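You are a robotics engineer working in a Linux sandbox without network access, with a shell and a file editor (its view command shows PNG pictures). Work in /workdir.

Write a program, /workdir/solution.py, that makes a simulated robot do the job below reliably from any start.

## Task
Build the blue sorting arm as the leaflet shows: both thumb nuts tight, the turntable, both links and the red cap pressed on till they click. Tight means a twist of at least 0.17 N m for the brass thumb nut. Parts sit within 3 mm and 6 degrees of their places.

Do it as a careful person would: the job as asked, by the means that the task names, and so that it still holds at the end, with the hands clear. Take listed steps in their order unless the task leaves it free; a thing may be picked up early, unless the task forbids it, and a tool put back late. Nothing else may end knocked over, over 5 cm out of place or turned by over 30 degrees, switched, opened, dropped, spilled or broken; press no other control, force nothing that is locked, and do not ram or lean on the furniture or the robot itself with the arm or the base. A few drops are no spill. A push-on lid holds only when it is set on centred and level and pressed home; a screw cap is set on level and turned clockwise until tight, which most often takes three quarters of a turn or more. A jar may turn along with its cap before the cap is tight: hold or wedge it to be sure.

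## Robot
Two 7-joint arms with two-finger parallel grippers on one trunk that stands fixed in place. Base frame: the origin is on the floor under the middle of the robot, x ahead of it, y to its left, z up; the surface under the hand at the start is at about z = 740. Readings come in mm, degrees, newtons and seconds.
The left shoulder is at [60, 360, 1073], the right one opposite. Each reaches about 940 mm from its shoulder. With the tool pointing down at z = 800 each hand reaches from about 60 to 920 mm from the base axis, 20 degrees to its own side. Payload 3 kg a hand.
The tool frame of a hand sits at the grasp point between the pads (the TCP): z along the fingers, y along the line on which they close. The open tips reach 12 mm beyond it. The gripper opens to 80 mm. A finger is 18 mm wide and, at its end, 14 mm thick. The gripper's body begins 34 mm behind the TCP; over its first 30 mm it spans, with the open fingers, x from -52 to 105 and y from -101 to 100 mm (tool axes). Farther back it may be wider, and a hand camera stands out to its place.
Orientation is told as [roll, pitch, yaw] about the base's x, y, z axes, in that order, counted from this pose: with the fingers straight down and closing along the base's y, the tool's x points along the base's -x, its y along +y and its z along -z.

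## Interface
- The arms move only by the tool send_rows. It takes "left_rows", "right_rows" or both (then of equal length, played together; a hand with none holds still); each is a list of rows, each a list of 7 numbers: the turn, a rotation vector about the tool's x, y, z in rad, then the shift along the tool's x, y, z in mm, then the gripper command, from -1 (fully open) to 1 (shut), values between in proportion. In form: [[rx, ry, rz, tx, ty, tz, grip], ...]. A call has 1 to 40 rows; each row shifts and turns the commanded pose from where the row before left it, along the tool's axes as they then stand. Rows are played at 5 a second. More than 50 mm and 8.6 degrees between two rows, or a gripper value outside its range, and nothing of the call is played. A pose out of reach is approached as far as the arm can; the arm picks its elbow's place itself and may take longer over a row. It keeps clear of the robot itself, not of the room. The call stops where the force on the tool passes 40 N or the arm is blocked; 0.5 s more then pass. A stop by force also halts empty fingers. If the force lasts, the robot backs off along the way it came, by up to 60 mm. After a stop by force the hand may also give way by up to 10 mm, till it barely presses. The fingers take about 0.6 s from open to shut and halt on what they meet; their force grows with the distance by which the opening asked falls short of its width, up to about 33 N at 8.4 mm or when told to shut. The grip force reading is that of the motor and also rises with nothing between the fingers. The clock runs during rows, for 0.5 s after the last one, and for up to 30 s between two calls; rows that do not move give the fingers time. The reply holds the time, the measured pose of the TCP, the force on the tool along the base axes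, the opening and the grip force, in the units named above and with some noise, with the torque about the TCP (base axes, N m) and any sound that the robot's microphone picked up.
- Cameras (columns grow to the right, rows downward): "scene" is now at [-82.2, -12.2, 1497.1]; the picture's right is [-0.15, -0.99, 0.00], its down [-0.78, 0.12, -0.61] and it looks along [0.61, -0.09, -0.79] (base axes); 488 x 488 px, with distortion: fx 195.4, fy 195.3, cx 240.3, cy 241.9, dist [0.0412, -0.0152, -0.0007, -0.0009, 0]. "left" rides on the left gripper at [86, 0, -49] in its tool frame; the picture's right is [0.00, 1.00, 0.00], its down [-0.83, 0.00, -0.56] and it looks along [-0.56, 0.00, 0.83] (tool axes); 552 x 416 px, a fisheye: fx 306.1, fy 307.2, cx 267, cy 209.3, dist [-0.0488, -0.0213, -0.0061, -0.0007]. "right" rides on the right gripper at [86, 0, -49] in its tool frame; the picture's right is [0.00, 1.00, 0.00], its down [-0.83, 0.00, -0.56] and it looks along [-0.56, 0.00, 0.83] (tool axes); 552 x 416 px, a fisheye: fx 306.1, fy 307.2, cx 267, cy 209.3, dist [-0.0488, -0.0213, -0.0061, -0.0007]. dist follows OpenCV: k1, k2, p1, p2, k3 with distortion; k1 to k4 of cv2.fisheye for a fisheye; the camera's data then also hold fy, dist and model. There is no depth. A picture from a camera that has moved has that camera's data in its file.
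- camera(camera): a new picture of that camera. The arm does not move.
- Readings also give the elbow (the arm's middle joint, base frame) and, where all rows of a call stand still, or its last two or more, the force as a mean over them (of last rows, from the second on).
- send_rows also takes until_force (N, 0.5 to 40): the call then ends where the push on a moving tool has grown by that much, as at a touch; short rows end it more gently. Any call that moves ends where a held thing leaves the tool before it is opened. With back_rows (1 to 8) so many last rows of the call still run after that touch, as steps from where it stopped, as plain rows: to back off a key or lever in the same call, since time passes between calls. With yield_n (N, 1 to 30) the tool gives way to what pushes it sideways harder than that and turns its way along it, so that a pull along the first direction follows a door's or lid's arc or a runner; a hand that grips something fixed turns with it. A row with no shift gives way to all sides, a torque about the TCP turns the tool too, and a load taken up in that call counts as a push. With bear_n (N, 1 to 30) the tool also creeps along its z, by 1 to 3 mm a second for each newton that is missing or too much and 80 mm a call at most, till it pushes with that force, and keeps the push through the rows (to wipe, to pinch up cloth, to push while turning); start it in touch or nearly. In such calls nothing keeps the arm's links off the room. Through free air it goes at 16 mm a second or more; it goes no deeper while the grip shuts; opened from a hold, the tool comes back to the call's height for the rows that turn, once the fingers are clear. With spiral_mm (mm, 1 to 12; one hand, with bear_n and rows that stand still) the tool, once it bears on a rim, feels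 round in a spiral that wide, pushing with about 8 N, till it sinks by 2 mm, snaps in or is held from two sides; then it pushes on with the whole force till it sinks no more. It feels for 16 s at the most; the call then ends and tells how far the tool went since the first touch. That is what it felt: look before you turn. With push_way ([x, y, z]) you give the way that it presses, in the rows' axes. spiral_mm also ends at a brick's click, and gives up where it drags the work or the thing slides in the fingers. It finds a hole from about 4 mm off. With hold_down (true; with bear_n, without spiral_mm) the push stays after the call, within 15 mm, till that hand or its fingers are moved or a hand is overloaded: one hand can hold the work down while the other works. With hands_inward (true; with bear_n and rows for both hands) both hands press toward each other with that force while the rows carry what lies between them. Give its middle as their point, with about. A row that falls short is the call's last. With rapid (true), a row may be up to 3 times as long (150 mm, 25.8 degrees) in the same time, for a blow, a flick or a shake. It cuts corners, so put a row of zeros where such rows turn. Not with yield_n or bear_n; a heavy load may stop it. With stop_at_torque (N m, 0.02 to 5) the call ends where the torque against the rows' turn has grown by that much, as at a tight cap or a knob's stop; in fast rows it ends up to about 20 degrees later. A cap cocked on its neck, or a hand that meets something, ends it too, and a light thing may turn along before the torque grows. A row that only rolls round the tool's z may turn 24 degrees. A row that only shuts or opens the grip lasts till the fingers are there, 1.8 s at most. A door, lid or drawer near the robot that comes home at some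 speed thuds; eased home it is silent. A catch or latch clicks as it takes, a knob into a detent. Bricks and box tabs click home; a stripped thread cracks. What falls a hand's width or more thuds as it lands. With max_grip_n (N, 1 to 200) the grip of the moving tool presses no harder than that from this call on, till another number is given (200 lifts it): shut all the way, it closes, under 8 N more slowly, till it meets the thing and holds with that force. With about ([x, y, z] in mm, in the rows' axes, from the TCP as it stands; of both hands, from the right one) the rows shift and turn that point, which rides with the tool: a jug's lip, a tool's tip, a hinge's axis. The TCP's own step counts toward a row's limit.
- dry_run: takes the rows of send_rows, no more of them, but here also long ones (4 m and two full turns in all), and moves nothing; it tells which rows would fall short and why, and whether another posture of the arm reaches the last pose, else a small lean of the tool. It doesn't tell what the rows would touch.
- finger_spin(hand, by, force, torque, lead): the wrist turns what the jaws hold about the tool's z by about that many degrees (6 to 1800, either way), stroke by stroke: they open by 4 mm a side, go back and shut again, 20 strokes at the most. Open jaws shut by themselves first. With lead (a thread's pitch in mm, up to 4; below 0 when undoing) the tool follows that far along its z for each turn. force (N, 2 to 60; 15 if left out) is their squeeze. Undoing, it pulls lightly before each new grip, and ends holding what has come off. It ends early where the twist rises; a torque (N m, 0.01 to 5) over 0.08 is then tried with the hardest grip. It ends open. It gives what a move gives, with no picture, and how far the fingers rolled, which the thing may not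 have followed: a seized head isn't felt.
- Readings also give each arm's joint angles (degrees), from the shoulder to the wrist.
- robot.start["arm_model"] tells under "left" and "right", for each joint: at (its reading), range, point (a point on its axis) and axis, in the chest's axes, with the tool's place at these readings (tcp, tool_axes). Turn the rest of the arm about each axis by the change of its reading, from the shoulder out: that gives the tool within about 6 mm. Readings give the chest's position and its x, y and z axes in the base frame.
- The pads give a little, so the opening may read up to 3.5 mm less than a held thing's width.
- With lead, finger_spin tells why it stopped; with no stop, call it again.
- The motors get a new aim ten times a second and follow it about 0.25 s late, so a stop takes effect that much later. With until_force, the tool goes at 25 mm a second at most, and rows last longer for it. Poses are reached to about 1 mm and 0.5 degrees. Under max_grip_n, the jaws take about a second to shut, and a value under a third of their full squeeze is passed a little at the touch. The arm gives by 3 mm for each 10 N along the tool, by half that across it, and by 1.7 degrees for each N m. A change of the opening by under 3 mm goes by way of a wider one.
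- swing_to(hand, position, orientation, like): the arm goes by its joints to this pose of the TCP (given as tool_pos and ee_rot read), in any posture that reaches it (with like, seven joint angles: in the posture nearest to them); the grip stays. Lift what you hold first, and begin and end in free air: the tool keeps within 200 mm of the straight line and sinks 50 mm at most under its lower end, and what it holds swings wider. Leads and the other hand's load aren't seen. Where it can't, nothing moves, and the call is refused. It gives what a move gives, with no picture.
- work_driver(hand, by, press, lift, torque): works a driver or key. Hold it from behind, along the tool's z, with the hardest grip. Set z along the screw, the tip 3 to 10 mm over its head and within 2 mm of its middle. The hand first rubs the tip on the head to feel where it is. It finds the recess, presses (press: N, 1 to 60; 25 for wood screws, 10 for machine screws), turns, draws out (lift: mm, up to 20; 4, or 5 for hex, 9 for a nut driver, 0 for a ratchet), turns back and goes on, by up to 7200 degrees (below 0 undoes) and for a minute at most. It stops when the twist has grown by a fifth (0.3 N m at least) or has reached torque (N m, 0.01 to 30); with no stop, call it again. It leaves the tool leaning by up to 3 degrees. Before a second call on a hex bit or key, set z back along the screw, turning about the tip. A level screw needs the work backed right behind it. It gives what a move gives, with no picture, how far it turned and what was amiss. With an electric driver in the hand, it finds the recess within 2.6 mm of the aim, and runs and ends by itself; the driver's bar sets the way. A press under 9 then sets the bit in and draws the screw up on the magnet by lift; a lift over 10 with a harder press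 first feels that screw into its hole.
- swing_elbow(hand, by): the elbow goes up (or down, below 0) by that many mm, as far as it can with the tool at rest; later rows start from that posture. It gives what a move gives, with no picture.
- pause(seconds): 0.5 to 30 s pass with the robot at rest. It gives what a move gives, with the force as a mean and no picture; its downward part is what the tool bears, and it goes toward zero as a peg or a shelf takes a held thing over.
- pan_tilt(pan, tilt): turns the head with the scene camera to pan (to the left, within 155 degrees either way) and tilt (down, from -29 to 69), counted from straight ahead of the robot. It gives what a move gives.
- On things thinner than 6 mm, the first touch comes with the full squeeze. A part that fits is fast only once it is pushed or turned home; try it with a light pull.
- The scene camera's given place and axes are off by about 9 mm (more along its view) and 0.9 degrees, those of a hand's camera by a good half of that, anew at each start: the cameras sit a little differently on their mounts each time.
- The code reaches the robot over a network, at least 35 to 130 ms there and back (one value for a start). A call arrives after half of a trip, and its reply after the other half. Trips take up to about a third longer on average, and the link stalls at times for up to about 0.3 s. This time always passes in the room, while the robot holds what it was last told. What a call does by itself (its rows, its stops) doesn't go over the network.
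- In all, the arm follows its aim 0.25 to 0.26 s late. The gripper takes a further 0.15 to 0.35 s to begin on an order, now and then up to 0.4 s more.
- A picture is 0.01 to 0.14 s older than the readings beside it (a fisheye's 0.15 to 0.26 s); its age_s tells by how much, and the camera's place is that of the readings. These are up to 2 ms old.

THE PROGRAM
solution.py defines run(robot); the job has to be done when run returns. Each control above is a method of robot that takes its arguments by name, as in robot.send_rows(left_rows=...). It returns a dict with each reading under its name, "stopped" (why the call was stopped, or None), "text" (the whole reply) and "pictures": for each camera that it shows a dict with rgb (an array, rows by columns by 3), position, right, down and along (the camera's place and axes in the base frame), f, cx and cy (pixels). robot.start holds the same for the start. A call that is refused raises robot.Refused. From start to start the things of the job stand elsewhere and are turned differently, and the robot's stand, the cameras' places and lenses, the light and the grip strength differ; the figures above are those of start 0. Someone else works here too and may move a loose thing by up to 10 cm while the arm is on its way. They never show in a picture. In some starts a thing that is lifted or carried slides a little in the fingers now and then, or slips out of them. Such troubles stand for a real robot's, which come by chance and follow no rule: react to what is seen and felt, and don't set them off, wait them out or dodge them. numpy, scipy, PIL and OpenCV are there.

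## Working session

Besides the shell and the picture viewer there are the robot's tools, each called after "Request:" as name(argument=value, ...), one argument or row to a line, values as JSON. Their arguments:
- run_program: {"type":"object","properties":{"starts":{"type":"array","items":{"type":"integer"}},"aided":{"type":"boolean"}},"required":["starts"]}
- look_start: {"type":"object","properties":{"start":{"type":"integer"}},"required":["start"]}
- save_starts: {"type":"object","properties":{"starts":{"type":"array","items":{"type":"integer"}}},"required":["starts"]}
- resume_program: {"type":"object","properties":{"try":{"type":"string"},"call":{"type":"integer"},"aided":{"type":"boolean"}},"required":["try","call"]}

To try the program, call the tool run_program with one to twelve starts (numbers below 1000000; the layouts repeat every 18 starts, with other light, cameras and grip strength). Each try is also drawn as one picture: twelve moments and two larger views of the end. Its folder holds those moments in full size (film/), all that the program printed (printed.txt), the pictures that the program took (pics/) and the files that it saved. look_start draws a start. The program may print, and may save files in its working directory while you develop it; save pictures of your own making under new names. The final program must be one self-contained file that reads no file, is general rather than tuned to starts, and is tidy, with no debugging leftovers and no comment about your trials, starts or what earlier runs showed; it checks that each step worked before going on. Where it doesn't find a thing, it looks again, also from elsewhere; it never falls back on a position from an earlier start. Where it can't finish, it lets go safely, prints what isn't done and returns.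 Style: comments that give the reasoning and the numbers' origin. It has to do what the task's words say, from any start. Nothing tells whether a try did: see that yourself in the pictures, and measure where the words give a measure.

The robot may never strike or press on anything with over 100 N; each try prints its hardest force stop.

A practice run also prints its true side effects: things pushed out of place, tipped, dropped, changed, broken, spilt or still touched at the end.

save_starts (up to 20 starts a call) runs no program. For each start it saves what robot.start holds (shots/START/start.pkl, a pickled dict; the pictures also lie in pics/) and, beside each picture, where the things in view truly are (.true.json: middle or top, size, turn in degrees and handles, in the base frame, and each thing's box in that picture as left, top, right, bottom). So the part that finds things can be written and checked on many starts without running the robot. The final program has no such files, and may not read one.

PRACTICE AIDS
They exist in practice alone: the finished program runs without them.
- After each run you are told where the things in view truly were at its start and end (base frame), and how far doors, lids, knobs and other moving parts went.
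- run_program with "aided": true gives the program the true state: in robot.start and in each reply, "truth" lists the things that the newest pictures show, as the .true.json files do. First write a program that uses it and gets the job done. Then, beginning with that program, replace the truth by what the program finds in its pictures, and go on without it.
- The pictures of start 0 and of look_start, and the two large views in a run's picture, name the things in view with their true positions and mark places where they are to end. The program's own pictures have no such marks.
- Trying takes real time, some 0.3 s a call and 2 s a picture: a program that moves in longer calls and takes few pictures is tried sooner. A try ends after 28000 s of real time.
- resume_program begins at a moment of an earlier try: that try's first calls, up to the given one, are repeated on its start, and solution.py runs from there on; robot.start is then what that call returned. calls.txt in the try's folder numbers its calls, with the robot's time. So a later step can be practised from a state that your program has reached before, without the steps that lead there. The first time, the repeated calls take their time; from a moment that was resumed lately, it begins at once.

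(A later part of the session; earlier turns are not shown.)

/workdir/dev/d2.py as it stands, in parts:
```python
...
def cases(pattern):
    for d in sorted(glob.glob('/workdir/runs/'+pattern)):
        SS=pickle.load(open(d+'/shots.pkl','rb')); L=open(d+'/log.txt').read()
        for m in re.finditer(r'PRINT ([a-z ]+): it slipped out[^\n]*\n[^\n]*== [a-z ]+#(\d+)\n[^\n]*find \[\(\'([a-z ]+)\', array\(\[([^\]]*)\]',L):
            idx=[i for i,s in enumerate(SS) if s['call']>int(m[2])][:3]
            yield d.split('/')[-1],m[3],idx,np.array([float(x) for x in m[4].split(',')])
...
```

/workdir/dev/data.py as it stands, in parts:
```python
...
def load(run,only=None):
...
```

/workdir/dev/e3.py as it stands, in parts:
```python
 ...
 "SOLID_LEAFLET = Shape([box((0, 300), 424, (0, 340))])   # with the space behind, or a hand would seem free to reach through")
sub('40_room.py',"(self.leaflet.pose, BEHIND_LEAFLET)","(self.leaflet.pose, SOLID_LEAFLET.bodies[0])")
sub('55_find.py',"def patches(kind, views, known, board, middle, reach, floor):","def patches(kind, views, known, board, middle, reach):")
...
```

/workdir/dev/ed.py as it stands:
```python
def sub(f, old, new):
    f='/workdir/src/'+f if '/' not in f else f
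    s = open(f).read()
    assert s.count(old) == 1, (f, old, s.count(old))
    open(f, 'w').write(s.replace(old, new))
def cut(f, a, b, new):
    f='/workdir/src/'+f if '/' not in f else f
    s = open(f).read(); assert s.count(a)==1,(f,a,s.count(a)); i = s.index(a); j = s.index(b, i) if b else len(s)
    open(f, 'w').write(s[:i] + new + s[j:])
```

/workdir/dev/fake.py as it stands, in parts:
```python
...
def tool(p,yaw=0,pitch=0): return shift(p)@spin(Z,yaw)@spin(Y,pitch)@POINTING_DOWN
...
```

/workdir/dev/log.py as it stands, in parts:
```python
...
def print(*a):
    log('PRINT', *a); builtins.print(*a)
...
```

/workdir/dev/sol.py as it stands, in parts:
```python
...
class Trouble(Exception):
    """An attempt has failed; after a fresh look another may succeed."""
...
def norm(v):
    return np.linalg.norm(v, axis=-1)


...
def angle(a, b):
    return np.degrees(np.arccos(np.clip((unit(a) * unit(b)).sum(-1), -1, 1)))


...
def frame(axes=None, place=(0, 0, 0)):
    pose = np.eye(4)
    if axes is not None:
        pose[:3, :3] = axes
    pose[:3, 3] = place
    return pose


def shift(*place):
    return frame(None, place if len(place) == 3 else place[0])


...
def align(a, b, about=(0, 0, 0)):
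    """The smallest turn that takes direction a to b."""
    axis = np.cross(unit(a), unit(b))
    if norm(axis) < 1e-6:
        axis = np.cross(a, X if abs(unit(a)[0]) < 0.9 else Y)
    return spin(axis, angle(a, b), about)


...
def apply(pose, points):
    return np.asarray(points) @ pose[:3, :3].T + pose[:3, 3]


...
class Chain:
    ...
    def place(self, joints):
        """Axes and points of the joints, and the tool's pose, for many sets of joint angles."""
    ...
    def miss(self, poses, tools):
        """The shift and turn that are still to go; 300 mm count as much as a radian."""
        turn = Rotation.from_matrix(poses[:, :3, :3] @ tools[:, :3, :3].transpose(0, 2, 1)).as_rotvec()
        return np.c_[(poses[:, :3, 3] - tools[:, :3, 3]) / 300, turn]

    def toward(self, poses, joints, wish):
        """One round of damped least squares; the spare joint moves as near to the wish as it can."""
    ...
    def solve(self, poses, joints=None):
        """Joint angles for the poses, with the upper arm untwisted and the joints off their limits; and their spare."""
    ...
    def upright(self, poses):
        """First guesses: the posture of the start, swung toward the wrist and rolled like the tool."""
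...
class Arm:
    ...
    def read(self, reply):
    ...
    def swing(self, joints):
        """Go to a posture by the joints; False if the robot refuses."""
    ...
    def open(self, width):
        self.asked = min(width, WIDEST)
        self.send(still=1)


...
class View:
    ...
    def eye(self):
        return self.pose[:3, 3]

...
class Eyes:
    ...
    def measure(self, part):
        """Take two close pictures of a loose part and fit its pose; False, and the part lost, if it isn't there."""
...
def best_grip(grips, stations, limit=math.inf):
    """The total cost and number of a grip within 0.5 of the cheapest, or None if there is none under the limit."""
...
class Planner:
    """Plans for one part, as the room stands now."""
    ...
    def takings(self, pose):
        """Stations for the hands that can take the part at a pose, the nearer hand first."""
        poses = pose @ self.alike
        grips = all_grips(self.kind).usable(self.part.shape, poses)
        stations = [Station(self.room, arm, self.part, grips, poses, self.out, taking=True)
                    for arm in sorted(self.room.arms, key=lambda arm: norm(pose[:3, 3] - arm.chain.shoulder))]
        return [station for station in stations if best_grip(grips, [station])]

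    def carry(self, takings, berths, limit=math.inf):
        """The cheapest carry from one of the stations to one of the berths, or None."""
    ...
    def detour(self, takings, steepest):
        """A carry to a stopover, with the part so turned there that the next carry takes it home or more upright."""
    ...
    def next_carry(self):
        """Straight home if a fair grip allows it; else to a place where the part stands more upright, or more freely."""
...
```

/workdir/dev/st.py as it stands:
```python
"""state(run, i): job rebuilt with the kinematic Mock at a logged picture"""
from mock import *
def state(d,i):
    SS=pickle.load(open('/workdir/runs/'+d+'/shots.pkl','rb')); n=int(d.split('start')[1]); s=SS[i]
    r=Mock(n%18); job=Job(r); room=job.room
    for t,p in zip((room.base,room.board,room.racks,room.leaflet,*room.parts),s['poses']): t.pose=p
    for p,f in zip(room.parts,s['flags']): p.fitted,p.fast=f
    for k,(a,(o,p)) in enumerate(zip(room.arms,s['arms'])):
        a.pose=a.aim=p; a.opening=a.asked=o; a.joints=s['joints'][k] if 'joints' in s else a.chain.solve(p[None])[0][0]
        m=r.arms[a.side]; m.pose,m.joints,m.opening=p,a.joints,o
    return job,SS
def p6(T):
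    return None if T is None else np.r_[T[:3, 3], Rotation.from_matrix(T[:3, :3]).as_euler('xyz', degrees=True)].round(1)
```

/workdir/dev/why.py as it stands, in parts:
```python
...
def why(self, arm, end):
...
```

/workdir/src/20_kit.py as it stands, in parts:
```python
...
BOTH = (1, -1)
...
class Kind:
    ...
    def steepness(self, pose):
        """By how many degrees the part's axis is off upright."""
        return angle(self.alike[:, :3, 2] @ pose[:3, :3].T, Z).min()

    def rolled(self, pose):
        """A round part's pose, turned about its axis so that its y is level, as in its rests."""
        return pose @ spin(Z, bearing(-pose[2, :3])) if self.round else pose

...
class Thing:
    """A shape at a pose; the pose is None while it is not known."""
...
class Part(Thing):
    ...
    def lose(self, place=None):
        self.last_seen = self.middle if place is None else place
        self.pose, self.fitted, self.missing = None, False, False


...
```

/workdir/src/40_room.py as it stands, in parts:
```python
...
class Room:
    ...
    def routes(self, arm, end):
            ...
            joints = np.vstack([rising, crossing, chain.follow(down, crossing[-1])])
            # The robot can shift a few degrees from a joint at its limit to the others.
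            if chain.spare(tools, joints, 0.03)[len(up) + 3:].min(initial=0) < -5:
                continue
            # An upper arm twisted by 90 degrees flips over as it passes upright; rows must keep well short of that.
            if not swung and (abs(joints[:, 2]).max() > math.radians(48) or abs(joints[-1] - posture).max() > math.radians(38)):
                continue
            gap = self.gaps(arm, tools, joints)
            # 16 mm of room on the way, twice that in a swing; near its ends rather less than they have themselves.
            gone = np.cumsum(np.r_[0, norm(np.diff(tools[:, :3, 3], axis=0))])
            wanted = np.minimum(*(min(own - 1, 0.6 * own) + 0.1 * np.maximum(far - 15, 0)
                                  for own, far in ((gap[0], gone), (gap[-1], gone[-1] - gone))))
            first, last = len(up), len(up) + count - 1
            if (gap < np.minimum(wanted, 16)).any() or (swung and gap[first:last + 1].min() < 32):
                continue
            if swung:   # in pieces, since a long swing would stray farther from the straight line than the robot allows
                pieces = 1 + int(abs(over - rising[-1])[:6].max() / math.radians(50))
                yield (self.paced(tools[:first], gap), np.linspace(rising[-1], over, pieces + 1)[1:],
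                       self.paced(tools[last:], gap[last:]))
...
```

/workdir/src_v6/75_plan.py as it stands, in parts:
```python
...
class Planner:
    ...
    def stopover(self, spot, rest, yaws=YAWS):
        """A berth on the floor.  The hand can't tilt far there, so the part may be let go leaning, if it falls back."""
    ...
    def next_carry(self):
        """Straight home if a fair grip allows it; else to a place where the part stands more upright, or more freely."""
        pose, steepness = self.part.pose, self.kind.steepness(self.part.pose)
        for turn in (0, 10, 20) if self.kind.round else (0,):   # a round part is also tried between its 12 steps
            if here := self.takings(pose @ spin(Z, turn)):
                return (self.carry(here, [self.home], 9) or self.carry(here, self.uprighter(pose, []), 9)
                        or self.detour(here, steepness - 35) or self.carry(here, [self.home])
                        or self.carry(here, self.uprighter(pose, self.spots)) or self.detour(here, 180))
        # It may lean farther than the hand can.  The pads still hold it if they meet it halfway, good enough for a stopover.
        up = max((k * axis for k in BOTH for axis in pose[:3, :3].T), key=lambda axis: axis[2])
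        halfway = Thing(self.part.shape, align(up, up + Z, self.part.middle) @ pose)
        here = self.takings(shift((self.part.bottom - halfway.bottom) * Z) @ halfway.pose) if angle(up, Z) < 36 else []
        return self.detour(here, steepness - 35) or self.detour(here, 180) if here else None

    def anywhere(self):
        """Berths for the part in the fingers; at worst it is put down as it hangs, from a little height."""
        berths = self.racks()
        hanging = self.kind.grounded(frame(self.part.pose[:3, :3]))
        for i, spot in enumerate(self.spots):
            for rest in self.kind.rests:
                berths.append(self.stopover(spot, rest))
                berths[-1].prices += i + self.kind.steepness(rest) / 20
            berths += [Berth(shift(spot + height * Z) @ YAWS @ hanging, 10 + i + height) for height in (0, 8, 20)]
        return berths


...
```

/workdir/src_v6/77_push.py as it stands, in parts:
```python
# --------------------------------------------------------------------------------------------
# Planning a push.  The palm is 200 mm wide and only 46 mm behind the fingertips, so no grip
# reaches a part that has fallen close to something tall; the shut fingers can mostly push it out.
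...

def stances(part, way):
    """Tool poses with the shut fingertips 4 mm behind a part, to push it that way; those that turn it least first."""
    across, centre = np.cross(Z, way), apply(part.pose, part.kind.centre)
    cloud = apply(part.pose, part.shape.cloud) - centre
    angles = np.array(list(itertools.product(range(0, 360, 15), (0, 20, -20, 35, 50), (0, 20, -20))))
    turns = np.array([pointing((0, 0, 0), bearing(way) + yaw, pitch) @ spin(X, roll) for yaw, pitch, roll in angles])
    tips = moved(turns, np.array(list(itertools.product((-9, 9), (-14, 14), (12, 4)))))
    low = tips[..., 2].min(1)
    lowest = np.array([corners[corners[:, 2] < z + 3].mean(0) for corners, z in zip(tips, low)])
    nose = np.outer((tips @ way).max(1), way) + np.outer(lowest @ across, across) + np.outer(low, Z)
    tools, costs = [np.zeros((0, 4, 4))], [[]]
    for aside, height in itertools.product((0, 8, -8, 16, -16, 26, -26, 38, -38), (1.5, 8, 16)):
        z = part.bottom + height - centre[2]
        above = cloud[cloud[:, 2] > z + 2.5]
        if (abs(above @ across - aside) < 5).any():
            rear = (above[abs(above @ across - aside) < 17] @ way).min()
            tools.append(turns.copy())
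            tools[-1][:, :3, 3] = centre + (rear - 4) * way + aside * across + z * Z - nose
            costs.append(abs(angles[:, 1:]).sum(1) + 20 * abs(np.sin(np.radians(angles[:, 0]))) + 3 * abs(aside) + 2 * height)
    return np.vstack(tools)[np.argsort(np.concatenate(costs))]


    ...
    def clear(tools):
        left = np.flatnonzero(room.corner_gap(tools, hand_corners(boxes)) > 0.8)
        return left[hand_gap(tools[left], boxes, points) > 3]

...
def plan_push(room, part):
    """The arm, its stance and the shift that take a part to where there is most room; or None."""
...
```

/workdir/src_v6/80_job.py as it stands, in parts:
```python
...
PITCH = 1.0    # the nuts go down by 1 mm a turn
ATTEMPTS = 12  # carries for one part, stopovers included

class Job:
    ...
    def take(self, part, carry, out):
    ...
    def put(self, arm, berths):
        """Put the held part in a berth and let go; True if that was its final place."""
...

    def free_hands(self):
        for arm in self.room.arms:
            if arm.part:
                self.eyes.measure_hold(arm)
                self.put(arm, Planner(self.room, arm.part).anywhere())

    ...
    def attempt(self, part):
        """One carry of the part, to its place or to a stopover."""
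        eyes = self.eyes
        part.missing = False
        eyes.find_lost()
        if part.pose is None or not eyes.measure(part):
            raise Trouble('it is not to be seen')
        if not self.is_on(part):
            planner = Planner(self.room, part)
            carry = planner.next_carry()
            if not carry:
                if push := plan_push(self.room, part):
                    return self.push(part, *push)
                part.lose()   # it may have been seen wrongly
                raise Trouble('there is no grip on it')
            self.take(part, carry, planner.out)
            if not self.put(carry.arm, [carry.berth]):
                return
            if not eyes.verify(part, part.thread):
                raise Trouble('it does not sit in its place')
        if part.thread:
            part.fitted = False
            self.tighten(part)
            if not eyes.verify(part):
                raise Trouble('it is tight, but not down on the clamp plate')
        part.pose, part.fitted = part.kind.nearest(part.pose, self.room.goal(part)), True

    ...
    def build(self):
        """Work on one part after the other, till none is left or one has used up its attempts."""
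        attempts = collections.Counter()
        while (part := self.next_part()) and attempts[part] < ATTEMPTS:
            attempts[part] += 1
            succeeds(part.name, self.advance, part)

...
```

```bash
cd /workdir/dev; export OMP_NUM_THREADS=1 OPENBLAS_NUM_THREADS=1; cat > e4.py <<'E'
from ed import *
cut('77_push.py','# Planning a push.','def stances','''# Making room.  The palm is 200 mm wide and only 46 mm behind the fingertips, so no grip reaches
# a part that has fallen close to something tall.  A loose neighbour can be carried off; from
# beside a fixed one the shut fingers can mostly push the part out.
# --------------------------------------------------------------------------------------------

def blocker(room, part):
    """A loose neighbour that has to go before the part can be taken, or None."""
    def distance(other):
        return norm(other.marks - part.middle).min()

    loose = [p for p in room.parts if p is not part and p.pose is not None and not p.fitted and distance(p) < 130]
    poses = {other: other.pose for other in sorted(loose, key=distance)[:4]}
    try:
        for other in poses:
            other.pose = shift(2000 * X) @ other.pose   # as if it were gone
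            if Planner(room, part).next_carry():
                return other
        return None
    finally:
        for other, pose in poses.items():
            other.pose = pose


''')
sub('77_push.py',"cloud[:, 2] > z + 2.5]","cloud[:, 2] > z + 4]")
sub('80_job.py','''                if push := plan_push(self.room, part):
                    return self.push(part, *push)
                part.lose()   # it may have been seen wrongly
                raise Trouble('there is no grip on it')
''','''                return self.make_room(part)
''')
sub('80_job.py','''    def free_hands(self):''','''    def make_room(self, part):
        """For a part with no grip on it: carry off a neighbour that is in the way, or else push the part clear."""
        if (other := blocker(self.room, part)) and self.eyes.measure(other):
            planner = Planner(self.room, other)
            if carry := planner.detour(planner.takings(other.pose), 180):
                self.take(other, carry, planner.out)
                self.put(carry.arm, [carry.berth])
                self.eyes.measure(other)
                return
        if not (push := plan_push(self.room, part)):
            part.lose()   # it may have been seen wrongly
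            raise Trouble('there is no grip on it')
        self.push(part, *push)

    def free_hands(self):''')
sub('80_job.py',"ATTEMPTS = 12","ATTEMPTS = 16")
E
python3 e4.py; cd ..; ./build.sh; cd dev
cat > d7.py <<'E'
"""best pose for each drop case -> /tmp/drops.pkl"""
from d2 import *
C=[c for p in ('028_*','033_*','036_*') for c in cases(p)]
R=pickle.load(open('/tmp/r1.pkl','rb'))+pickle.load(open('/tmp/r2.pkl','rb')); out={}
for k,c in enumerate(C):
    rs=[r for r in R if r[0]==k]
    if rs: out[k]=(c[0],c[1],c[2][-1],max(rs,key=lambda r:r[2])[4])
pickle.dump(out,open('/workdir/dev/drops.pkl','wb'))
E
python3 d7.py
cat > m2.py <<'E'
"""mock the rest of the job from a drop case"""
from st import *
D=pickle.load(open('/workdir/dev/drops.pkl','rb'))
_t=Job.take
def take2(s,p,c,out):
    print('    take',p.name,c.arm.side,'w',c.width,'tilt %.0f cost %.1f'%(angle(c.tool[:3,2],-Z),c.cost),'home' if c.berth.final else f'stop {c.berth.poses[0][:3,3]} steep {p.kind.steepness(c.berth.poses[0]):.0f}',flush=True) if (not c.berth.final or p is s.first) else None
    _t(s,p,c,out)
Job.take=take2
def push(s,p,arm,tool,move): print('    PUSH',move,'tilt %.0f'%angle(tool[:3,2],-Z)); p.pose=shift(move)@p.pose
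Job.push=push
for k in map(int,sys.argv[1:]):
    d,name,i,pose=D[k]; job,SS=state(d,i); room=job.room; t0=time.time()
    part=job.first=next(p for p in room.parts if p.name==name); part.pose=part.kind.rolled(pose)
    print(k,d,name,p6(pose),flush=True)
    job.build(); print('   left',[p.name for p in room.parts if not p.fitted],'%.0fs'%(time.time()-t0),flush=True)
E
(timeout 560 python3 m2.py 24 29 17 > /tmp/o1 2>&1 & timeout 560 python3 m2.py 36 31 18 > /tmp/o2 2>&1; wait); cat /tmp/o1 /tmp/o2
```

```text
24 036_start56 right side plate [651. 118. 751.  78.  -0.  -1.]
    take right link left w 6.0 tilt 0 cost 9.5 stop [681. 509. 743.] steep 90
    take right side plate left w 48.0 tilt 15 cost 8.0 stop [572. 478. 743.] steep 90
    take right side plate left w 48.0 tilt 15 cost 8.8 stop [550. 465. 740.] steep 0
    take right side plate left w 48.0 tilt 0 cost 0.3 home
    take right link left w 18.0 tilt 30 cost 7.3 stop [720. 509. 743.] steep 90
    take red cap left w 16.0 tilt 17 cost 7.7 stop [ 464. -195.  757.] steep 90
   left [] 55s
29 036_start58 left small servo [667. -40. 812.  -0.  -1.  -1.]
    take left small servo right w 23.0 tilt 1 cost 3.3 stop [ 510. -284.  749.] steep 0
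    take left small servo right w 13.0 tilt 0 cost 2.0 home
   left [] 16s
17 036_start29 forearm [ 614. -247.  758.    2.  -36.   86.]
    take forearm right w 28.0 tilt 36 cost 3.4 home
    forearm the right hand has no clear way there
    take forearm right w 28.0 tilt 0 cost 0.8 home
   left [] 8s
36 036_start64 left thumb nut [718. 112. 748.   0.  -1.   0.]
    take right link left w 6.0 tilt 0 cost 9.6 stop [711. 509. 742.] steep 90
    take left thumb nut left w 24.5 tilt 0 cost 2.4 home
    take right link left w 18.0 tilt 30 cost 8.3 stop [720. 509. 742.] steep 90
    take red cap right w 16.0 tilt 2 cost 4.2 stop [ 680. -375.  752.] steep 180
    take red cap right w 16.0 tilt 45 cost 7.8 stop [ 683. -381.  748.] steep 90
   left [] 58s
31 036_start59 right link [669. -31. 749.  -2.  -0.  -1.]
    take right link right w 18.0 tilt 13 cost 6.4 home
   left [] 13s
18 036_start54 clamp plate [448.  91. 754.   0.  17.   1.]
    PUSH [48. 28.  0.] tilt 20
    take clamp plate left w 36.0 tilt 0 cost 2.9 home
    red cap the right hand has no clear way there
   left [] 32s
```

```bash
cd /workdir/dev; cat why.py; cat ../src/30_arm.py | sed -n 1,120p
```

```text
from st import *
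def why(self, arm, end):
        chain, start = arm.chain, arm.aim
        posture, spare = chain.solve(end[None])
        print('posture',np.degrees(posture),spare)
        low, top = sorted((start[2, 3], end[2, 3]))
        heights = [low + lift for lift in (50, 110) if low + lift < top - 30] + [top]
        heights += [top + lift for lift in (30, 70, 120, 190) if top + lift < 1160]
        arches = [[shift(0, 0, max(height - pose[2, 3], 0)) @ pose for pose in (start, end)] for height in heights]
        for swung, (a, b) in itertools.product((False, True), [(start, end), *arches] if spare[0] > 0 else []):
            up, down = [start, *between(start, a, 11)], between(b, end, 11)
            rising, over = chain.follow(up, arm.joints), chain.solve(b[None], posture)[0][0]
            count = 2 + int(max(norm(b[:3, 3] - a[:3, 3]) / 11, np.degrees(abs(over - rising[-1])).sum() / 5))
            crossing = np.linspace(rising[-1], over, count)
            across = chain.place(crossing)[2]
            if not swung:
                across[:, :3, 3] = np.linspace(a[:3, 3], b[:3, 3], count)
                crossing = chain.follow(across, rising[-1])
            tools = np.array([*up, *across, *down])
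            joints = np.vstack([rising, crossing, chain.follow(down, crossing[-1])])
            gap = self.gaps(arm, tools, joints)
            gone = np.cumsum(np.r_[0, norm(np.diff(tools[:, :3, 3], axis=0))])
            wanted = np.minimum(*(min(own - 1, 0.6 * own) + 0.1 * np.maximum(far - 15, 0)
                                  for own, far in ((gap[0], gone), (gap[-1], gone[-1] - gone))))
            first, last = len(up), len(up) + count - 1
            k=(gap-np.minimum(wanted,16)).argmin()
            print(swung,a[2,3].round(),'spare %.0f'%chain.spare(tools, joints, 0.03)[len(up) + 3:].min(initial=0),'q3 %.0f'%np.degrees(abs(joints[:,2]).max()),'dev %.0f'%np.degrees(abs(joints[-1]-posture).max()),
                  'gap short %.0f'%(gap-np.minimum(wanted,16)).min(),tools[k,:3,3],'link %.0f'%self.link_gap(arm,joints,self.other(arm).joints)[k],'swing gap %.0f'%gap[first:last+1].min())
if __name__=='__main__':
  for i in (95,97):
    job,SS=state('033_start58',i); room=job.room; a=room.arms[1]
    why(room,a,room.parking(a))
# --------------------------------------------------------------------------------------------
# The arms
# --------------------------------------------------------------------------------------------

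POINTING_DOWN = frame(np.diag([-1.0, 1.0, -1.0]))   # the tool at roll, pitch and yaw zero
WIDEST = 80.0


class Chain:
    """The joints of one arm, to foresee what it can reach and where its links will be."""

    def __init__(self, model, chest):
        self.zero = np.radians(model['at'])
        low, high = np.radians(model['range']).T
        self.middle, self.span = (low + high) / 2, (high - low) / 2
        self.axes = unit(np.array(model['axis']) @ chest[:3, :3].T)
        self.points = apply(chest, model['point'])
        self.tool = chest @ frame(np.array(model['tool_axes']).T, model['tcp'])
        self.cross = np.cross(np.eye(3), self.axes[:, None])
        self.shoulder = self.points[0]
        self.wrist = apply(inv(self.tool), self.points[6])

    def place(self, joints):
        """Axes and points of the joints, and the tool's pose, for many sets of joint angles."""
        a = (joints - self.zero)[..., None, None]
        turns = np.eye(3) + np.sin(a) * self.cross + (1 - np.cos(a)) * (self.cross @ self.cross)
        axes, points = np.zeros((2, len(joints), 7, 3))
        moved = np.tile(SAME, (len(joints), 1, 1))
        for j in range(7):
            axes[:, j] = moved[:, :3, :3] @ self.axes[j]
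            points[:, j] = moved[:, :3, :3] @ self.points[j] + moved[:, :3, 3]
            moved[:, :3, :3] = moved[:, :3, :3] @ turns[:, j]
            moved[:, :3, 3] = points[:, j] - moved[:, :3, :3] @ self.points[j]
        return axes, points, moved @ self.tool

    def miss(self, poses, tools):
        """The shift and turn that are still to go; 300 mm count as much as a radian."""
        turn = Rotation.from_matrix(poses[:, :3, :3] @ tools[:, :3, :3].transpose(0, 2, 1)).as_rotvec()
        return np.c_[(poses[:, :3, 3] - tools[:, :3, 3]) / 300, turn]

    def toward(self, poses, joints, wish):
        """One round of damped least squares; the spare joint moves as near to the wish as it can."""
        axes, points, tools = self.place(joints)
        rates = np.concatenate([np.cross(axes, tools[:, None, :3, 3] - points) / 300, axes], 2)
        left = self.miss(poses, tools) - (wish[:, None] @ rates)[:, 0]
        gram = rates.transpose(0, 2, 1) @ rates + 2e-4 * np.eye(6)
        step = wish + (rates @ np.linalg.solve(gram, left[..., None]))[..., 0]
        return joints + step * np.minimum(1, 0.4 / (abs(step).max(1, keepdims=True) + 1e-9))

    def spare(self, poses, joints, within=0.01):
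        """By how many degrees the joints keep from their limits; -99 where they miss the pose."""
        room = np.degrees(self.span - abs(joints - self.middle))
        # The elbow is straight some 21 degrees before its limit; near there the arm loses its reach.
        room[:, 3] = np.minimum(room[:, 3], np.degrees(joints[:, 3] - self.middle[3] + self.span[3]) - 30)
        room[:, 2] = 75 - np.degrees(abs(joints[:, 2]))   # twisted farther, the elbow sticks out sideways
        return np.where(norm(self.miss(poses, self.place(joints)[2])) < within, room.min(1), -99)

    def solve(self, poses, joints=None):
        """Joint angles for the poses, with the upper arm untwisted and the joints off their limits; and their spare."""
        fresh = joints is None
        if fresh:
            joints = self.upright(poses)
        for _ in range(21 if fresh else 9):
            wish = -0.25 * np.clip((joints - self.middle) / self.span, -1.05, 1.05) ** 9 * (np.arange(7) < 6)
            wish[:, 2] -= 0.1 * joints[:, 2]
            joints = self.toward(poses, joints, wish)
        if fresh:
            joints = self.middle + (joints - self.middle + math.pi) % (2 * math.pi) - math.pi
        return joints, self.spare(poses, joints)

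    def follow(self, poses, joints):
        """The joints as rows will take them through the poses: always by the least change, which lets
        the upper arm twist by some 40 degrees in half a turn of the hand."""
        path = [joints]
        for pose in poses:
            path.append(self.toward(pose[None], path[-1][None], np.zeros((1, 7)))[0])
        return np.array(path[1:])

    def upright(self, poses):
        """First guesses: the posture of the start, swung toward the wrist and rolled like the tool."""
        joints = np.tile(self.zero, (len(poses), 1))
        wrists = poses[:, :3, :3] @ self.wrist + poses[:, :3, 3]
        swing = np.radians(bearing(wrists - self.shoulder) - bearing(self.tool[:3, 3] - self.shoulder))
        turn = poses[:, :3, :3] @ self.tool[:3, :3].T
        roll = np.arctan2(turn[:, 1, 0] - turn[:, 0, 1], turn[:, 0, 0] + turn[:, 1, 1])
        joints[:, 0] += swing * np.sign(self.axes[0, 2])
        joints[:, 6] += (roll - swing) * np.sign(self.axes[6, 2])
        return joints

    def balls(self, joints):
        """Centres of balls of radius LINK_RADIUS that cover the links from the gripper to the shoulder.

        The last joint's housing goes on to 290 mm behind the TCP, and the forearm bulges out beside the wrist.
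        """
        axes, points, tool = self.place(joints)
        wrist, elbow, shoulder = points[:, 4], points[:, 3], points[:, 0]
        bulge = wrist - 68 * np.sign(self.shoulder[1]) * axes[:, 5]
        return np.concatenate([moved(tool, np.outer((-112, -180, -245), Z)),
                               np.stack([bulge, bulge + 90 * unit(elbow - wrist)], 1),
                               np.linspace(wrist, elbow, 6, endpoint=False, axis=1),
                               np.linspace(elbow, shoulder, 4, endpoint=False, axis=1)], 1)


LINK_RADIUS = 62.0


@functools.lru_cache(maxsize=256)
def hand_boxes(inner, outer, sweep=0):
    """The gripper as boxes (middles, half sizes) in tool axes; y stands for both sides.

    The fingers cover all openings from inner to outer; sweep draws the hand out backward, to
    cover its way in.  Sizes are from the task, the fingers' bend from a picture.
    """
    a, b = inner / 2, outer / 2
    limits = np.array([[(-9, 9), (a, b + 14), (-11, 12)],
                       [(-9.5, 9.5), (a + 2, b + 22), (-22, -11)],
                       [(-10, 10), (a + 12, b + 27), (-34, -22)],
                       [(-32, 32), (-101, 101), (-100, -34)],
                       [(-52, 0), (-20, 20), (-92, -48)],
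                       [(0, 105), (-17, 17), (-100, -34)]], float)
```

```bash
cd /workdir/dev; export OMP_NUM_THREADS=1 OPENBLAS_NUM_THREADS=1; cat > m3.py <<'E'
import sys; args=sys.argv[1:]; sys.argv=sys.argv[:1]
from m2 import *
from why import why
_go=Job.go
def go(s,arm,pose):
    try: _go(s,arm,pose)
    except Trouble:
        print('from',p6(arm.aim),'to',p6(pose),np.degrees(arm.joints),arm.part and arm.part.name); why(s.room,arm,pose); raise
Job.go=go
for k in map(int,args):
    d,name,i,pose=D[k]; job,SS=state(d,i); room=job.room; t0=time.time()
    part=job.first=next(p for p in room.parts if p.name==name); part.pose=part.kind.rolled(pose)
    job.build()
E
python3 m3.py 17 > /tmp/o1 2>&1 & python3 m3.py 18 >/tmp/o2 2>&1; wait; cat /tmp/o1 /tmp/o2
```

```text
    take forearm right w 28.0 tilt 36 cost 3.4 home
from [ 618. -220.  872.  178.   36.  -94.] to [ 572. -145.  936.  180.    0. -180.] [ -19.   25.   27.  123.   42.   38. -115.] forearm
posture [[ 23.  12.   0. 125.  -0.  43.  22.]] [49.]
False 872.0 spare 0 q3 27 dev 5 gap short -12 [ 598. -188.  899.] link 186 swing gap -9
False 935.0 spare 0 q3 27 dev 11 gap short -11 [ 596. -185.  935.] link 223 swing gap -3
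False 965.0 spare 0 q3 27 dev 17 gap short -1 [ 618. -220.  913.] link 186 swing gap 16
False 1005.0 spare 0 q3 27 dev 23 gap short -1 [ 618. -220.  913.] link 185 swing gap 42
False 1055.0 spare 0 q3 30 dev 29 gap short -1 [ 618. -220.  904.] link 52 swing gap 99
False 1125.0 spare 0 q3 35 dev 33 gap short -1 [ 618. -220.  914.] link 187 swing gap 99
True 872.0 spare 0 q3 27 dev 0 gap short -11 [ 596. -189.  884.] link 13 swing gap -9
True 935.0 spare 0 q3 27 dev 0 gap short -16 [ 595. -190.  925.] link 211 swing gap -8
True 965.0 spare 0 q3 27 dev 0 gap short -1 [ 618. -220.  913.] link 186 swing gap 11
True 1005.0 spare 0 q3 27 dev 0 gap short -1 [ 618. -220.  913.] link 185 swing gap 38
True 1055.0 spare 0 q3 27 dev 0 gap short -1 [ 618. -220.  904.] link 52 swing gap 99
True 1125.0 spare 0 q3 27 dev 0 gap short -1 [ 618. -220.  914.] link 187 swing gap 99
    forearm the right hand has no clear way there
    take forearm right w 28.0 tilt 0 cost 0.8 home
    PUSH [48. 28.  0.] tilt 20
    take clamp plate left w 36.0 tilt 0 cost 2.9 home
from [ 520.  -60. 1000. -180.   -0. -180.] to [ 682. -154.  820.  179.  -15. -170.] [ 58.   5. -25. 124.   3.  52.  31.] None
posture [[18. 45. -1. 87.  4. 63.  6.]] [51.]
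False 1000.0 spare 0 q3 26 dev 18 gap short -23 [ 655. -138.  850.] link 43 swing gap -17
False 1000.0 spare 0 q3 26 dev 19 gap short -7 [ 596. -104.  939.] link 232 swing gap 9
False 1000.0 spare 0 q3 27 dev 20 gap short -0 [ 682. -154.  860.] link 99 swing gap 29
False 1000.0 spare 0 q3 27 dev 21 gap short -0 [ 682. -154.  863.] link 100 swing gap 64
False 1030.0 spare 0 q3 28 dev 22 gap short -0 [ 682. -154.  862.] link 100 swing gap 94
False 1070.0 spare 0 q3 29 dev 22 gap short -1 [ 682. -154.  864.] link 101 swing gap 99
False 1120.0 spare 0 q3 30 dev 23 gap short -0 [ 682. -154.  863.] link 101 swing gap 99
True 1000.0 spare 0 q3 25 dev 0 gap short -17 [ 663. -130.  857.] link 55 swing gap -10
True 1000.0 spare 0 q3 25 dev 0 gap short -0 [ 682. -154.  860.] link 99 swing gap 12
True 1000.0 spare 0 q3 25 dev 0 gap short -0 [ 682. -154.  860.] link 99 swing gap 36
True 1000.0 spare 0 q3 25 dev 0 gap short -0 [ 682. -154.  863.] link 100 swing gap 68
True 1030.0 spare 0 q3 26 dev 0 gap short -0 [ 682. -154.  862.] link 100 swing gap 98
True 1070.0 spare 0 q3 26 dev 0 gap short -1 [ 682. -154.  864.] link 101 swing gap 99
True 1120.0 spare 0 q3 26 dev 0 gap short -0 [ 682. -154.  863.] link 101 swing gap 99
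    red cap the right hand has no clear way there
```

```bash
cd /workdir/dev; export OMP_NUM_THREADS=1 OPENBLAS_NUM_THREADS=1; cat > e5.py <<'E'
from ed import *
sub('40_room.py','''            # 16 mm of room on the way, twice that in a swing; near its ends rather less than they have themselves.
            gone = np.cumsum(np.r_[0, norm(np.diff(tools[:, :3, 3], axis=0))])
''','''            # 16 mm of room on the way, twice that in a swing.  Near its ends rather less than they have
            # themselves, and straight over them too, since a lift may run close along something tall.
            gone = np.cumsum(np.r_[0, norm(np.diff(tools[:, :3, 3], axis=0) * (1, 1, 0.25))])
''')
E
python3 e5.py; cd ..; ./build.sh; cd dev; cat > m4.py <<'E'
import sys
from m2 import *
d,name,i,pose=D[18]; job,SS=state(d,i); room=job.room
part=next(p for p in room.parts if p.name==name); part.pose=pose
print(pose, room.board.pose[:3,3], apply(pose,part.shape.corners))
pl=Planner(room,part)
for f in (0,.25,.5,.75,1):
    up=max((k*axis for k in BOTH for axis in pose[:3,:3].T),key=lambda a:a[2])
    h=Thing(part.shape,align(up,(1-f)*up+f*Z,part.middle)@pose)
    for dz in (0,2,4):
        P=shift((part.bottom-h.bottom+dz)*Z)@h.pose
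        st=pl.takings(P); print(f,dz,len(st),[best_grip(s.grips,[s]) for s in st])
E
python3 m4.py
```

```text
[[  1.  -0.   0. 448.]
 [  0.   1.   0.  91.]
 [ -0.   0.   1. 755.]
 [  0.   0.   0.   1.]] [570. -95. 748.] [[432.  23. 760.]
 [467.  24. 749.]
 [464. 160. 749.]
 [430. 159. 760.]
 [434.  23. 765.]
 [468.  24. 754.]
 [466. 160. 754.]
 [431. 159. 765.]]
0 0 0 []
0 2 0 []
0 4 2 [(np.float64(3.4290426015389346), np.int64(543)), (np.float64(3.426233890715418), np.int64(522))]
0.25 0 0 []
0.25 2 2 [(np.float64(2.7260332715351274), np.int64(195)), (np.float64(2.7216133855767), np.int64(181))]
0.25 4 2 [(np.float64(2.147382717515578), np.int64(43)), (np.float64(2.1686733460118868), np.int64(57))]
0.5 0 0 []
0.5 2 2 [(np.float64(2.1036960510727902), np.int64(148)), (np.float64(2.100497378165681), np.int64(162))]
0.5 4 2 [(np.float64(1.8389765195617718), np.int64(430)), (np.float64(1.8357552331646705), np.int64(294))]
0.75 0 2 [(np.float64(2.0994581652176034), np.int64(85)), (np.float64(2.0977619528599907), np.int64(78))]
0.75 2 2 [(np.float64(1.7290695777480334), np.int64(260)), (np.float64(1.7273684456880765), np.int64(178))]
0.75 4 2 [(np.float64(1.5219963182083103), np.int64(453)), (np.float64(1.5202966685817496), np.int64(309))]
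1 0 2 [(np.float64(1.7532793164259064), np.int64(108)), (np.float64(1.7530890035066815), np.int64(122))]
1 2 2 [(np.float64(1.5462089857318924), np.int64(216)), (np.float64(1.546018672812667), np.int64(237))]
1 4 2 [(np.float64(1.4062089857318925), np.int64(348)), (np.float64(1.406018672812667), np.int64(376))]
```

```bash
cd /workdir/dev; export OMP_NUM_THREADS=1 OPENBLAS_NUM_THREADS=1; cat > e6.py <<'E'
from ed import *
cut('75_plan.py',"        # It may lean farther than the hand can.","    def anywhere(self):",'''        # It may lean farther than the hand can.  Pads that lean less still hold it well enough for a stopover.
        up = max((k * axis for k in BOTH for axis in pose[:3, :3].T), key=lambda axis: axis[2])
        for share in (0.5, 0.8):
            flatter = Thing(self.part.shape, align(up, up + share * (Z - up), self.part.middle) @ pose)
            if share * angle(up, Z) < 18 and (here := self.takings(shift((self.part.bottom - flatter.bottom) * Z) @ flatter.pose)):
                return self.detour(here, steepness - 35) or self.detour(here, 180)
        return None

''')
E
python3 e6.py; cd ..; ./build.sh; cd dev; (timeout 570 python3 m2.py 18 17 0 1 2 3 4 5 6 7 8 9 10 11 12 13 15 16 19 > /tmp/o1 2>&1 & timeout 570 python3 m2.py 20 21 22 23 25 26 27 28 30 32 33 34 35 37 38 39 > /tmp/o2 2>&1; wait); cat /tmp/o1 /tmp/o2 | cut -c1-110
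```

```text
18 036_start54 clamp plate [448.  91. 754.   0.  17.   1.]
    take clamp plate left w 36.0 tilt 3 cost 3.0 stop [440. 385. 739.] steep 0
    take clamp plate left w 36.0 tilt 0 cost 3.5 home
    red cap the right hand has no clear way there
    red cap the right hand has no clear way there
    red cap the right hand has no clear way there
    red cap the right hand has no clear way there
    red cap the right hand has no clear way there
    red cap the right hand has no clear way there
    red cap the right hand has no clear way there
    red cap the right hand has no clear way there
    red cap the right hand has no clear way there
    red cap the right hand has no clear way there
    red cap the right hand has no clear way there
    red cap the right hand has no clear way there
    red cap the right hand has no clear way there
    red cap the right hand has no clear way there
    red cap the right hand has no clear way there
    red cap the right hand has no clear way there
   left ['red cap'] 48s
17 036_start29 forearm [ 614. -247.  758.    2.  -36.   86.]
    take forearm right w 28.0 tilt 36 cost 3.4 home
   left [] 5s
0 028_start23 right thumb nut [731. 411. 739.  -2.  -1.  80.]
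    take right thumb nut left w 24.5 tilt 3 cost 3.7 home
   left [] 29s
1 028_start23 right thumb nut [708. 435. 740.   0.  -3. 129.]
    take right thumb nut left w 24.5 tilt 3 cost 1.0 home
   left [] 27s
2 028_start23 right side plate [ 666.  232.  746.   33.   -4. -146.]
    take right side plate left w 48.0 tilt 18 cost 1.5 home
   left [] 24s
3 028_start23 right small servo [ 650.  283.  749.    0.    1. -179.]
    take right small servo left w 13.0 tilt 1 cost 2.2 home
   left [] 20s
4 028_start23 forearm [ 651. -179.  757.   -0.   -2.   -0.]
    take forearm right w 28.0 tilt 2 cost 0.9 home
   left [] 3s
5 028_start30 wooden head [ 562. -409.  748.   -1.   -0.  -34.]
    take wooden head right w 26.0 tilt 1 cost 0.1 home
   left [] 8s
6 028_start33 electromagnet [455.  -4. 750.   0.  -1.  15.]
    take electromagnet right w 5.0 tilt 1 cost 0.6 home
   left [] 10s
7 028_start34 electromagnet [404.  20. 759.   0.  89.  32.]
    take electromagnet left w 20.0 tilt 31 cost 3.7 stop [538. 182. 758.] steep 90
    take electromagnet right w 5.0 tilt 45 cost 6.5 home
   left [] 14s
8 028_start35 left thumb nut [507. -89. 749.  -0.  -0.  15.]
    take left thumb nut right w 24.5 tilt 15 cost 2.4 home
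   left [] 26s
9 033_start63 large servo [593.  -3. 758.  89.  -0. 166.]
    take large servo left w 54.0 tilt 44 cost 7.7 stop [640.  55. 748.] steep 0
    take large servo right w 20.0 tilt 0 cost 0.6 home
    take red cap right w 16.0 tilt 44 cost 8.0 stop [ 563. -300.  756.] steep 90
   left [] 39s
10 033_start63 left side plate [761. 120. 762.  90. -28.   3.]
    take left side plate left w 57.5 tilt 28 cost 7.2 stop [664.  55. 750.] steep 90
    take left side plate left w 48.0 tilt 45 cost 7.6 home
    take red cap right w 16.0 tilt 44 cost 8.0 stop [ 563. -301.  756.] steep 90
   left [] 32s
11 036_start26 right thumb nut [ 442. -119.  748.   -3.    0.   40.]
    take right thumb nut right w 24.5 tilt 3 cost 1.7 home
    take red cap left w 16.0 tilt 58 cost 7.6 stop [ 475. -241.  756.] steep 90
   left [] 26s
12 036_start26 right small servo [ 603.  157.  748.    0.    0. -179.]
    take right small servo left w 36.8 tilt 1 cost 2.8 home
    take red cap left w 16.0 tilt 58 cost 7.6 stop [ 475. -241.  756.] steep 90
   left [] 19s
13 036_start26 bridge [ 572. -141.  754.    7.   -1.    5.]
    take bridge right w 10.0 tilt 7 cost 2.3 home
    take red cap left w 16.0 tilt 58 cost 7.6 stop [ 475. -241.  756.] steep 90
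   left [] 17s
15 036_start29 left small servo [610.  13. 749.   0.   0.   6.]
    take left small servo left w 36.8 tilt 1 cost 4.9 home
   left [] 15s
16 036_start29 right link [695. -10. 748.   0.   0.   0.]
    take right link right w 6.0 tilt 0 cost 1.3 home
   left [] 13s
19 036_start55 right thumb nut [ 614. -144.  801.  -26.  -17.   20.]
    take right thumb nut right w 24.5 tilt 16 cost 2.6 home
   left [] 23s
20 036_start55 right side plate [649.  -1. 750. -26.   0. 176.]
    take right side plate right w 48.0 tilt 4 cost 3.4 home
   left [] 21s
21 036_start55 left side plate [ 617.  -63.  805.    0.   -0. -179.]
   left [] 17s
22 036_start55 right link [ 664. -106.  768.  176.   83.  176.]
    take right link right w 6.0 tilt 22 cost 10.5 home
    right link the right hand has no clear way there
    take right link left w 6.0 tilt 15 cost 13.4 stop [ 480. -241.  751.] steep 90
    take right link right w 6.0 tilt 15 cost 7.0 home
    right link the right hand has no clear way there
    take right link left w 6.0 tilt 15 cost 5.2 home
   left [] 23s
23 036_start56 left thumb nut [596.  98. 749.  -1.   2. 150.]
    take left thumb nut left w 24.5 tilt 2 cost 2.9 home
    take red cap left w 16.0 tilt 17 cost 7.7 stop [ 464. -195.  757.] steep 90
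   left [] 30s
25 036_start57 right thumb nut [404. -11. 749.  -1.   0.  89.]
    take right thumb nut right w 24.5 tilt 1 cost 2.3 home
   left [] 23s
26 036_start57 left side plate [568.  38. 806.   0.   0.   1.]
   left [] 15s
27 036_start58 large servo [621. -51. 757.   1.  -2.   9.]
    take large servo right w 20.0 tilt 3 cost 0.8 home
    take left thumb nut left w 24.5 tilt 6 cost 4.4 stop [567. 351. 752.] steep 90
   left [] 45s
28 036_start58 turntable [ 545. -264.  749.    0.    0.   83.]
    take turntable right w 56.0 tilt 0 cost 1.4 home
   left [] 20s
30 036_start59 turntable [622.  12. 757.  -0.  -0.   7.]
    take turntable left w 12.8 tilt 0 cost 6.2 home
   left [] 26s
32 036_start61 left thumb nut [452.  96. 756.  -0.   3. 151.]
    take left thumb nut left w 24.5 tilt 3 cost 1.6 home
   left [] 21s
33 036_start61 left small servo [541. 274. 760.  94. -90.  -5.]
    take left small servo right w 28.8 tilt 45 cost 9.0 stop [480. 211. 764.] steep 90
    take left small servo left w 23.0 tilt 60 cost 8.8 stop [500. 345. 748.] steep 0
    take left small servo left w 13.0 tilt 0 cost 2.1 home
   left [] 18s
34 036_start61 electromagnet [400.  57. 814.  -0.  -0.  15.]
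    take electromagnet left w 5.0 tilt 0 cost 0.9 home
   left [] 7s
35 036_start64 clamp plate [589. 128. 754.  -4.   0.   1.]
    take clamp plate left w 36.0 tilt 4 cost 2.3 home
    take left thumb nut left w 24.5 tilt 9 cost 7.4 stop [480. 493. 751.] steep 90
    take red cap right w 16.0 tilt 2 cost 4.2 stop [ 680. -375.  752.] steep 180
    take red cap right w 16.0 tilt 45 cost 7.8 stop [ 683. -381.  748.] steep 90
   left [] 69s
37 036_start67 large servo [ 661.  -88.  783. -109.   12.  119.]
    take large servo right w 40.0 tilt 13 cost 3.4 stop [ 661. -516.  750.] steep 90
    take large servo right w 54.0 tilt 45 cost 7.6 stop [ 650. -495.  740.] steep 0
    take large servo right w 20.0 tilt 0 cost 0.5 home
   left [] 44s
38 036_start67 electromagnet [502. -85. 750.  -0.   0. 140.]
    take electromagnet right w 5.0 tilt 0 cost 0.6 home
   left [] 9s
39 036_start68 left thumb nut [572. 112. 750.   0.  -1.   0.]
    take left thumb nut left w 24.5 tilt 1 cost 1.8 home
   left [] 29s
```

```bash
cd /workdir/dev; export OMP_NUM_THREADS=1 OPENBLAS_NUM_THREADS=1; sed -i 's/norm(np.diff(tools\[:, :3, 3\], axis=0))\])/norm(np.diff(tools[:, :3, 3], axis=0)*(1,1,.25))])/' why.py; python3 - <<'E'
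s=open('why.py').read()
s=s.replace("'swing gap %.0f'%gap[first:last+1].min())","'swing gap %.0f'%gap[first:last+1].min(),'own',gap[[0,-1]],'at',gap[k].round(1))")
open('why.py','w').write(s)
E
python3 m3.py 18 2>&1 | head -22 > /tmp/o1 & python3 m3.py 22 >/tmp/o2 2>&1; wait; cat /tmp/o1 /tmp/o2 | cut -c1-150
```

```text
    take clamp plate left w 36.0 tilt 3 cost 3.0 stop [440. 385. 739.] steep 0
    take clamp plate left w 36.0 tilt 0 cost 3.5 home
from [ 667. -156.  812.  179.  -15. -170.] to [463. -95. 916. 180. -15. 180.] [18. 43. -0. 91.  3. 60.  6.] red cap
posture [[ 33.   9.  -2. 131.  10.  54.  24.]] [43.]
False 812.0 spare 0 q3 4 dev 6 gap short -38 [ 565. -125.  864.] link -5 swing gap -25 own [ 5. 24.] at -25.2
False 862.0 spare 0 q3 4 dev 6 gap short -24 [ 531. -115.  898.] link 188 swing gap -9 own [ 5. 24.] at -8.1
False 916.0 spare 0 q3 4 dev 6 gap short -21 [ 577. -129.  916.] link 206 swing gap -8 own [ 5. 24.] at -7.8
False 946.0 spare 0 q3 4 dev 6 gap short -6 [ 553. -122.  946.] link 236 swing gap 9 own [ 5. 24.] at 9.8
False 986.0 spare 0 q3 4 dev 6 gap short -0 [ 667. -156.  845.] link 58 swing gap 42 own [ 5. 24.] at 2.7
False 1036.0 spare 0 q3 5 dev 7 gap short -0 [ 667. -156.  844.] link 58 swing gap 83 own [ 5. 24.] at 2.8
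False 1106.0 spare 0 q3 5 dev 7 gap short -0 [ 667. -156.  845.] link 58 swing gap 99 own [ 5. 24.] at 2.7
True 812.0 spare 0 q3 1 dev 1 gap short -26 [ 583. -114.  871.] link 9 swing gap -17 own [ 5. 24.] at -14.5
True 862.0 spare 0 q3 1 dev 1 gap short -21 [ 537. -103.  905.] link 195 swing gap -6 own [ 5. 24.] at -5.3
True 916.0 spare 0 q3 1 dev 1 gap short -21 [ 575. -112.  920.] link 210 swing gap -7 own [ 5. 24.] at -6.7
True 946.0 spare 0 q3 1 dev 1 gap short -1 [ 559. -108.  951.] link 241 swing gap 15 own [ 5. 24.] at 14.7
True 986.0 spare 0 q3 1 dev 1 gap short -0 [ 667. -156.  845.] link 58 swing gap 47 own [ 5. 24.] at 2.7
True 1036.0 spare 0 q3 2 dev 1 gap short -0 [ 667. -156.  844.] link 58 swing gap 87 own [ 5. 24.] at 2.8
True 1106.0 spare 0 q3 2 dev 0 gap short -0 [ 667. -156.  845.] link 58 swing gap 99 own [ 5. 24.] at 2.7
    red cap the right hand has no clear way there
from [ 667. -156.  812.  179.  -15. -170.] to [ 591. -472.  783. -180.  -15. -120.] [18. 43. -0. 91.  3. 60.  6.] red cap
posture [[-10.  31.   0. 122. -25.  35. -48.]] [52.]
False 812.0 spare 0 q3 7 dev 7 gap short -20 [ 638. -275.  801.] link 39 swing gap -6 own [ 5. 19.] at -5.9
    take right link right w 6.0 tilt 22 cost 10.5 home
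from [ 520.  -60. 1000.  180.   -0.  180.] to [ 609. -178.  876.  180.  -75.    1.] [  1.   6.  32. 124.  -4.  52.  36.] right link
posture [[-85. -93. 112. 142.   9. -49. -91.]] [-37.]
    right link the right hand has no clear way there
    take right link left w 6.0 tilt 15 cost 13.4 stop [ 480. -241.  751.] steep 90
    take right link right w 6.0 tilt 15 cost 7.0 home
from [ 520.  -60. 1000. -180.   -0. -180.] to [ 611. -178.  884.  180.   75. -179.] [ 14.   5.  19. 124.  -2.  52.  35.] right link
posture [[-85. -92. 111. 142.   7. -49.  89.]] [-36.]
    right link the right hand has no clear way there
    take right link left w 6.0 tilt 15 cost 5.2 home
```

```bash
cd /workdir/dev; export OMP_NUM_THREADS=1 OPENBLAS_NUM_THREADS=1; cat > m5.py <<'E'
from m2 import *
d,name,i,pose=D[22]; job,SS=state(d,i); room=job.room; c=room.arms[1].chain
P=frame(Rotation.from_euler('xyz',(180,-75,1),degrees=True).as_matrix(),(609,-178,876)); print(P[:3,2]*100, np.degrees(c.middle-c.span),np.degrees(c.middle+c.span))
near=np.array([shift(d)@P for d in 32*np.vstack([np.zeros(3),np.eye(3),-np.eye(3)])])
q,s=c.solve(near); print(np.degrees(q),s)
q,s=c.solve(np.array([P]*7),q); print(np.degrees(q),s)
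j=c.upright(P[None])
for k in range(21):
    wish = -0.25 * np.clip((j - c.middle) / c.span, -1.05, 1.05) ** 9 * (np.arange(7) < 6); wish[:, 2] -= 0.1 * j[:, 2]
    j=c.toward(P[None],j,wish); print(np.degrees(j),norm(c.miss(P[None],c.place(j)[2]))*100)
E
python3 m5.py
```

```text
[ 97.   2. -26.] [-164.  -99. -164.    6. -164.  -33. -209.] [164.  99. 164. 174. 164. 179. 119.]
[[ -85.  -93.  112.  142.    9.  -49.  -91.]
 [  -0.   25.   21.  133. -156.   56.  -18.]
 [   7.   23.   20.  136. -150.   59.  -18.]
 [ -84.  -89.  108.  144.    4.  -49.  -92.]
 [ -79.  -93.  113.  147.   10.  -49.  -90.]
 [ -89.  -92.  113.  143.   10.  -54.  -94.]
 [  -5.   29.   27.  138. -157.   64.  -19.]] [-37.   8.  14. -33. -38. -38.   7.]
[[ -84.  -94.  111.  142.    8.  -49.  -90.]
 [  10.   21.   13.  138. -154.   57.  -14.]
 [  13.   21.   10.  138. -154.   57.  -13.]
 [ -84.  -94.  111.  142.    8.  -49.  -90.]
 [ -84.  -94.  111.  142.    8.  -49.  -90.]
 [ -84.  -93.  111.  142.    8.  -49.  -91.]
 [   7.   21.   16.  138. -154.   58.  -15.]] [-36.  10.  10. -36. -36. -36.  10.]
[[ 20. -16.   3. 152.  -6.  29. 205.]] [121.]
[[ 14. -11.   7. 158. -18.   6. 215.]] [99.]
[[ -5.  -6.  22. 157. -41.  -5. 234.]] [92.]
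[[-28.  -5.  42. 155. -53.  -7. 245.]] [90.]
[[-51.  -6.  65. 155. -55.  -9. 248.]] [89.]
[[-73. -10.  87. 156. -46. -13. 241.]] [87.]
[[-94. -22. 110. 157. -36. -25. 239.]] [81.]
[[-90. -45. 110. 155. -21. -45. 241.]] [53.]
[[-93. -67. 119. 150.   2. -58. 244.]] [27.]
[[-92. -79. 120. 142.  18. -54. 248.]] [5.]
[[-90. -82. 118. 141.  17. -51. 252.]] [1.]
[[-88. -85. 116. 141.  15. -50. 256.]] [0.]
[[-87. -87. 115. 141.  14. -50. 259.]] [0.]
[[-87. -88. 114. 142.  12. -50. 261.]] [0.]
[[-86. -89. 114. 142.  11. -49. 263.]] [0.]
[[-86. -90. 113. 142.  11. -49. 265.]] [0.]
[[-85. -91. 113. 142.  10. -49. 266.]] [0.]
[[-85. -92. 112. 142.   9. -49. 267.]] [0.]
[[-85. -92. 112. 142.   9. -49. 268.]] [0.]
[[-85. -93. 112. 142.   9. -49. 268.]] [0.]
[[-85. -93. 112. 142.   9. -49. 269.]] [0.]
```

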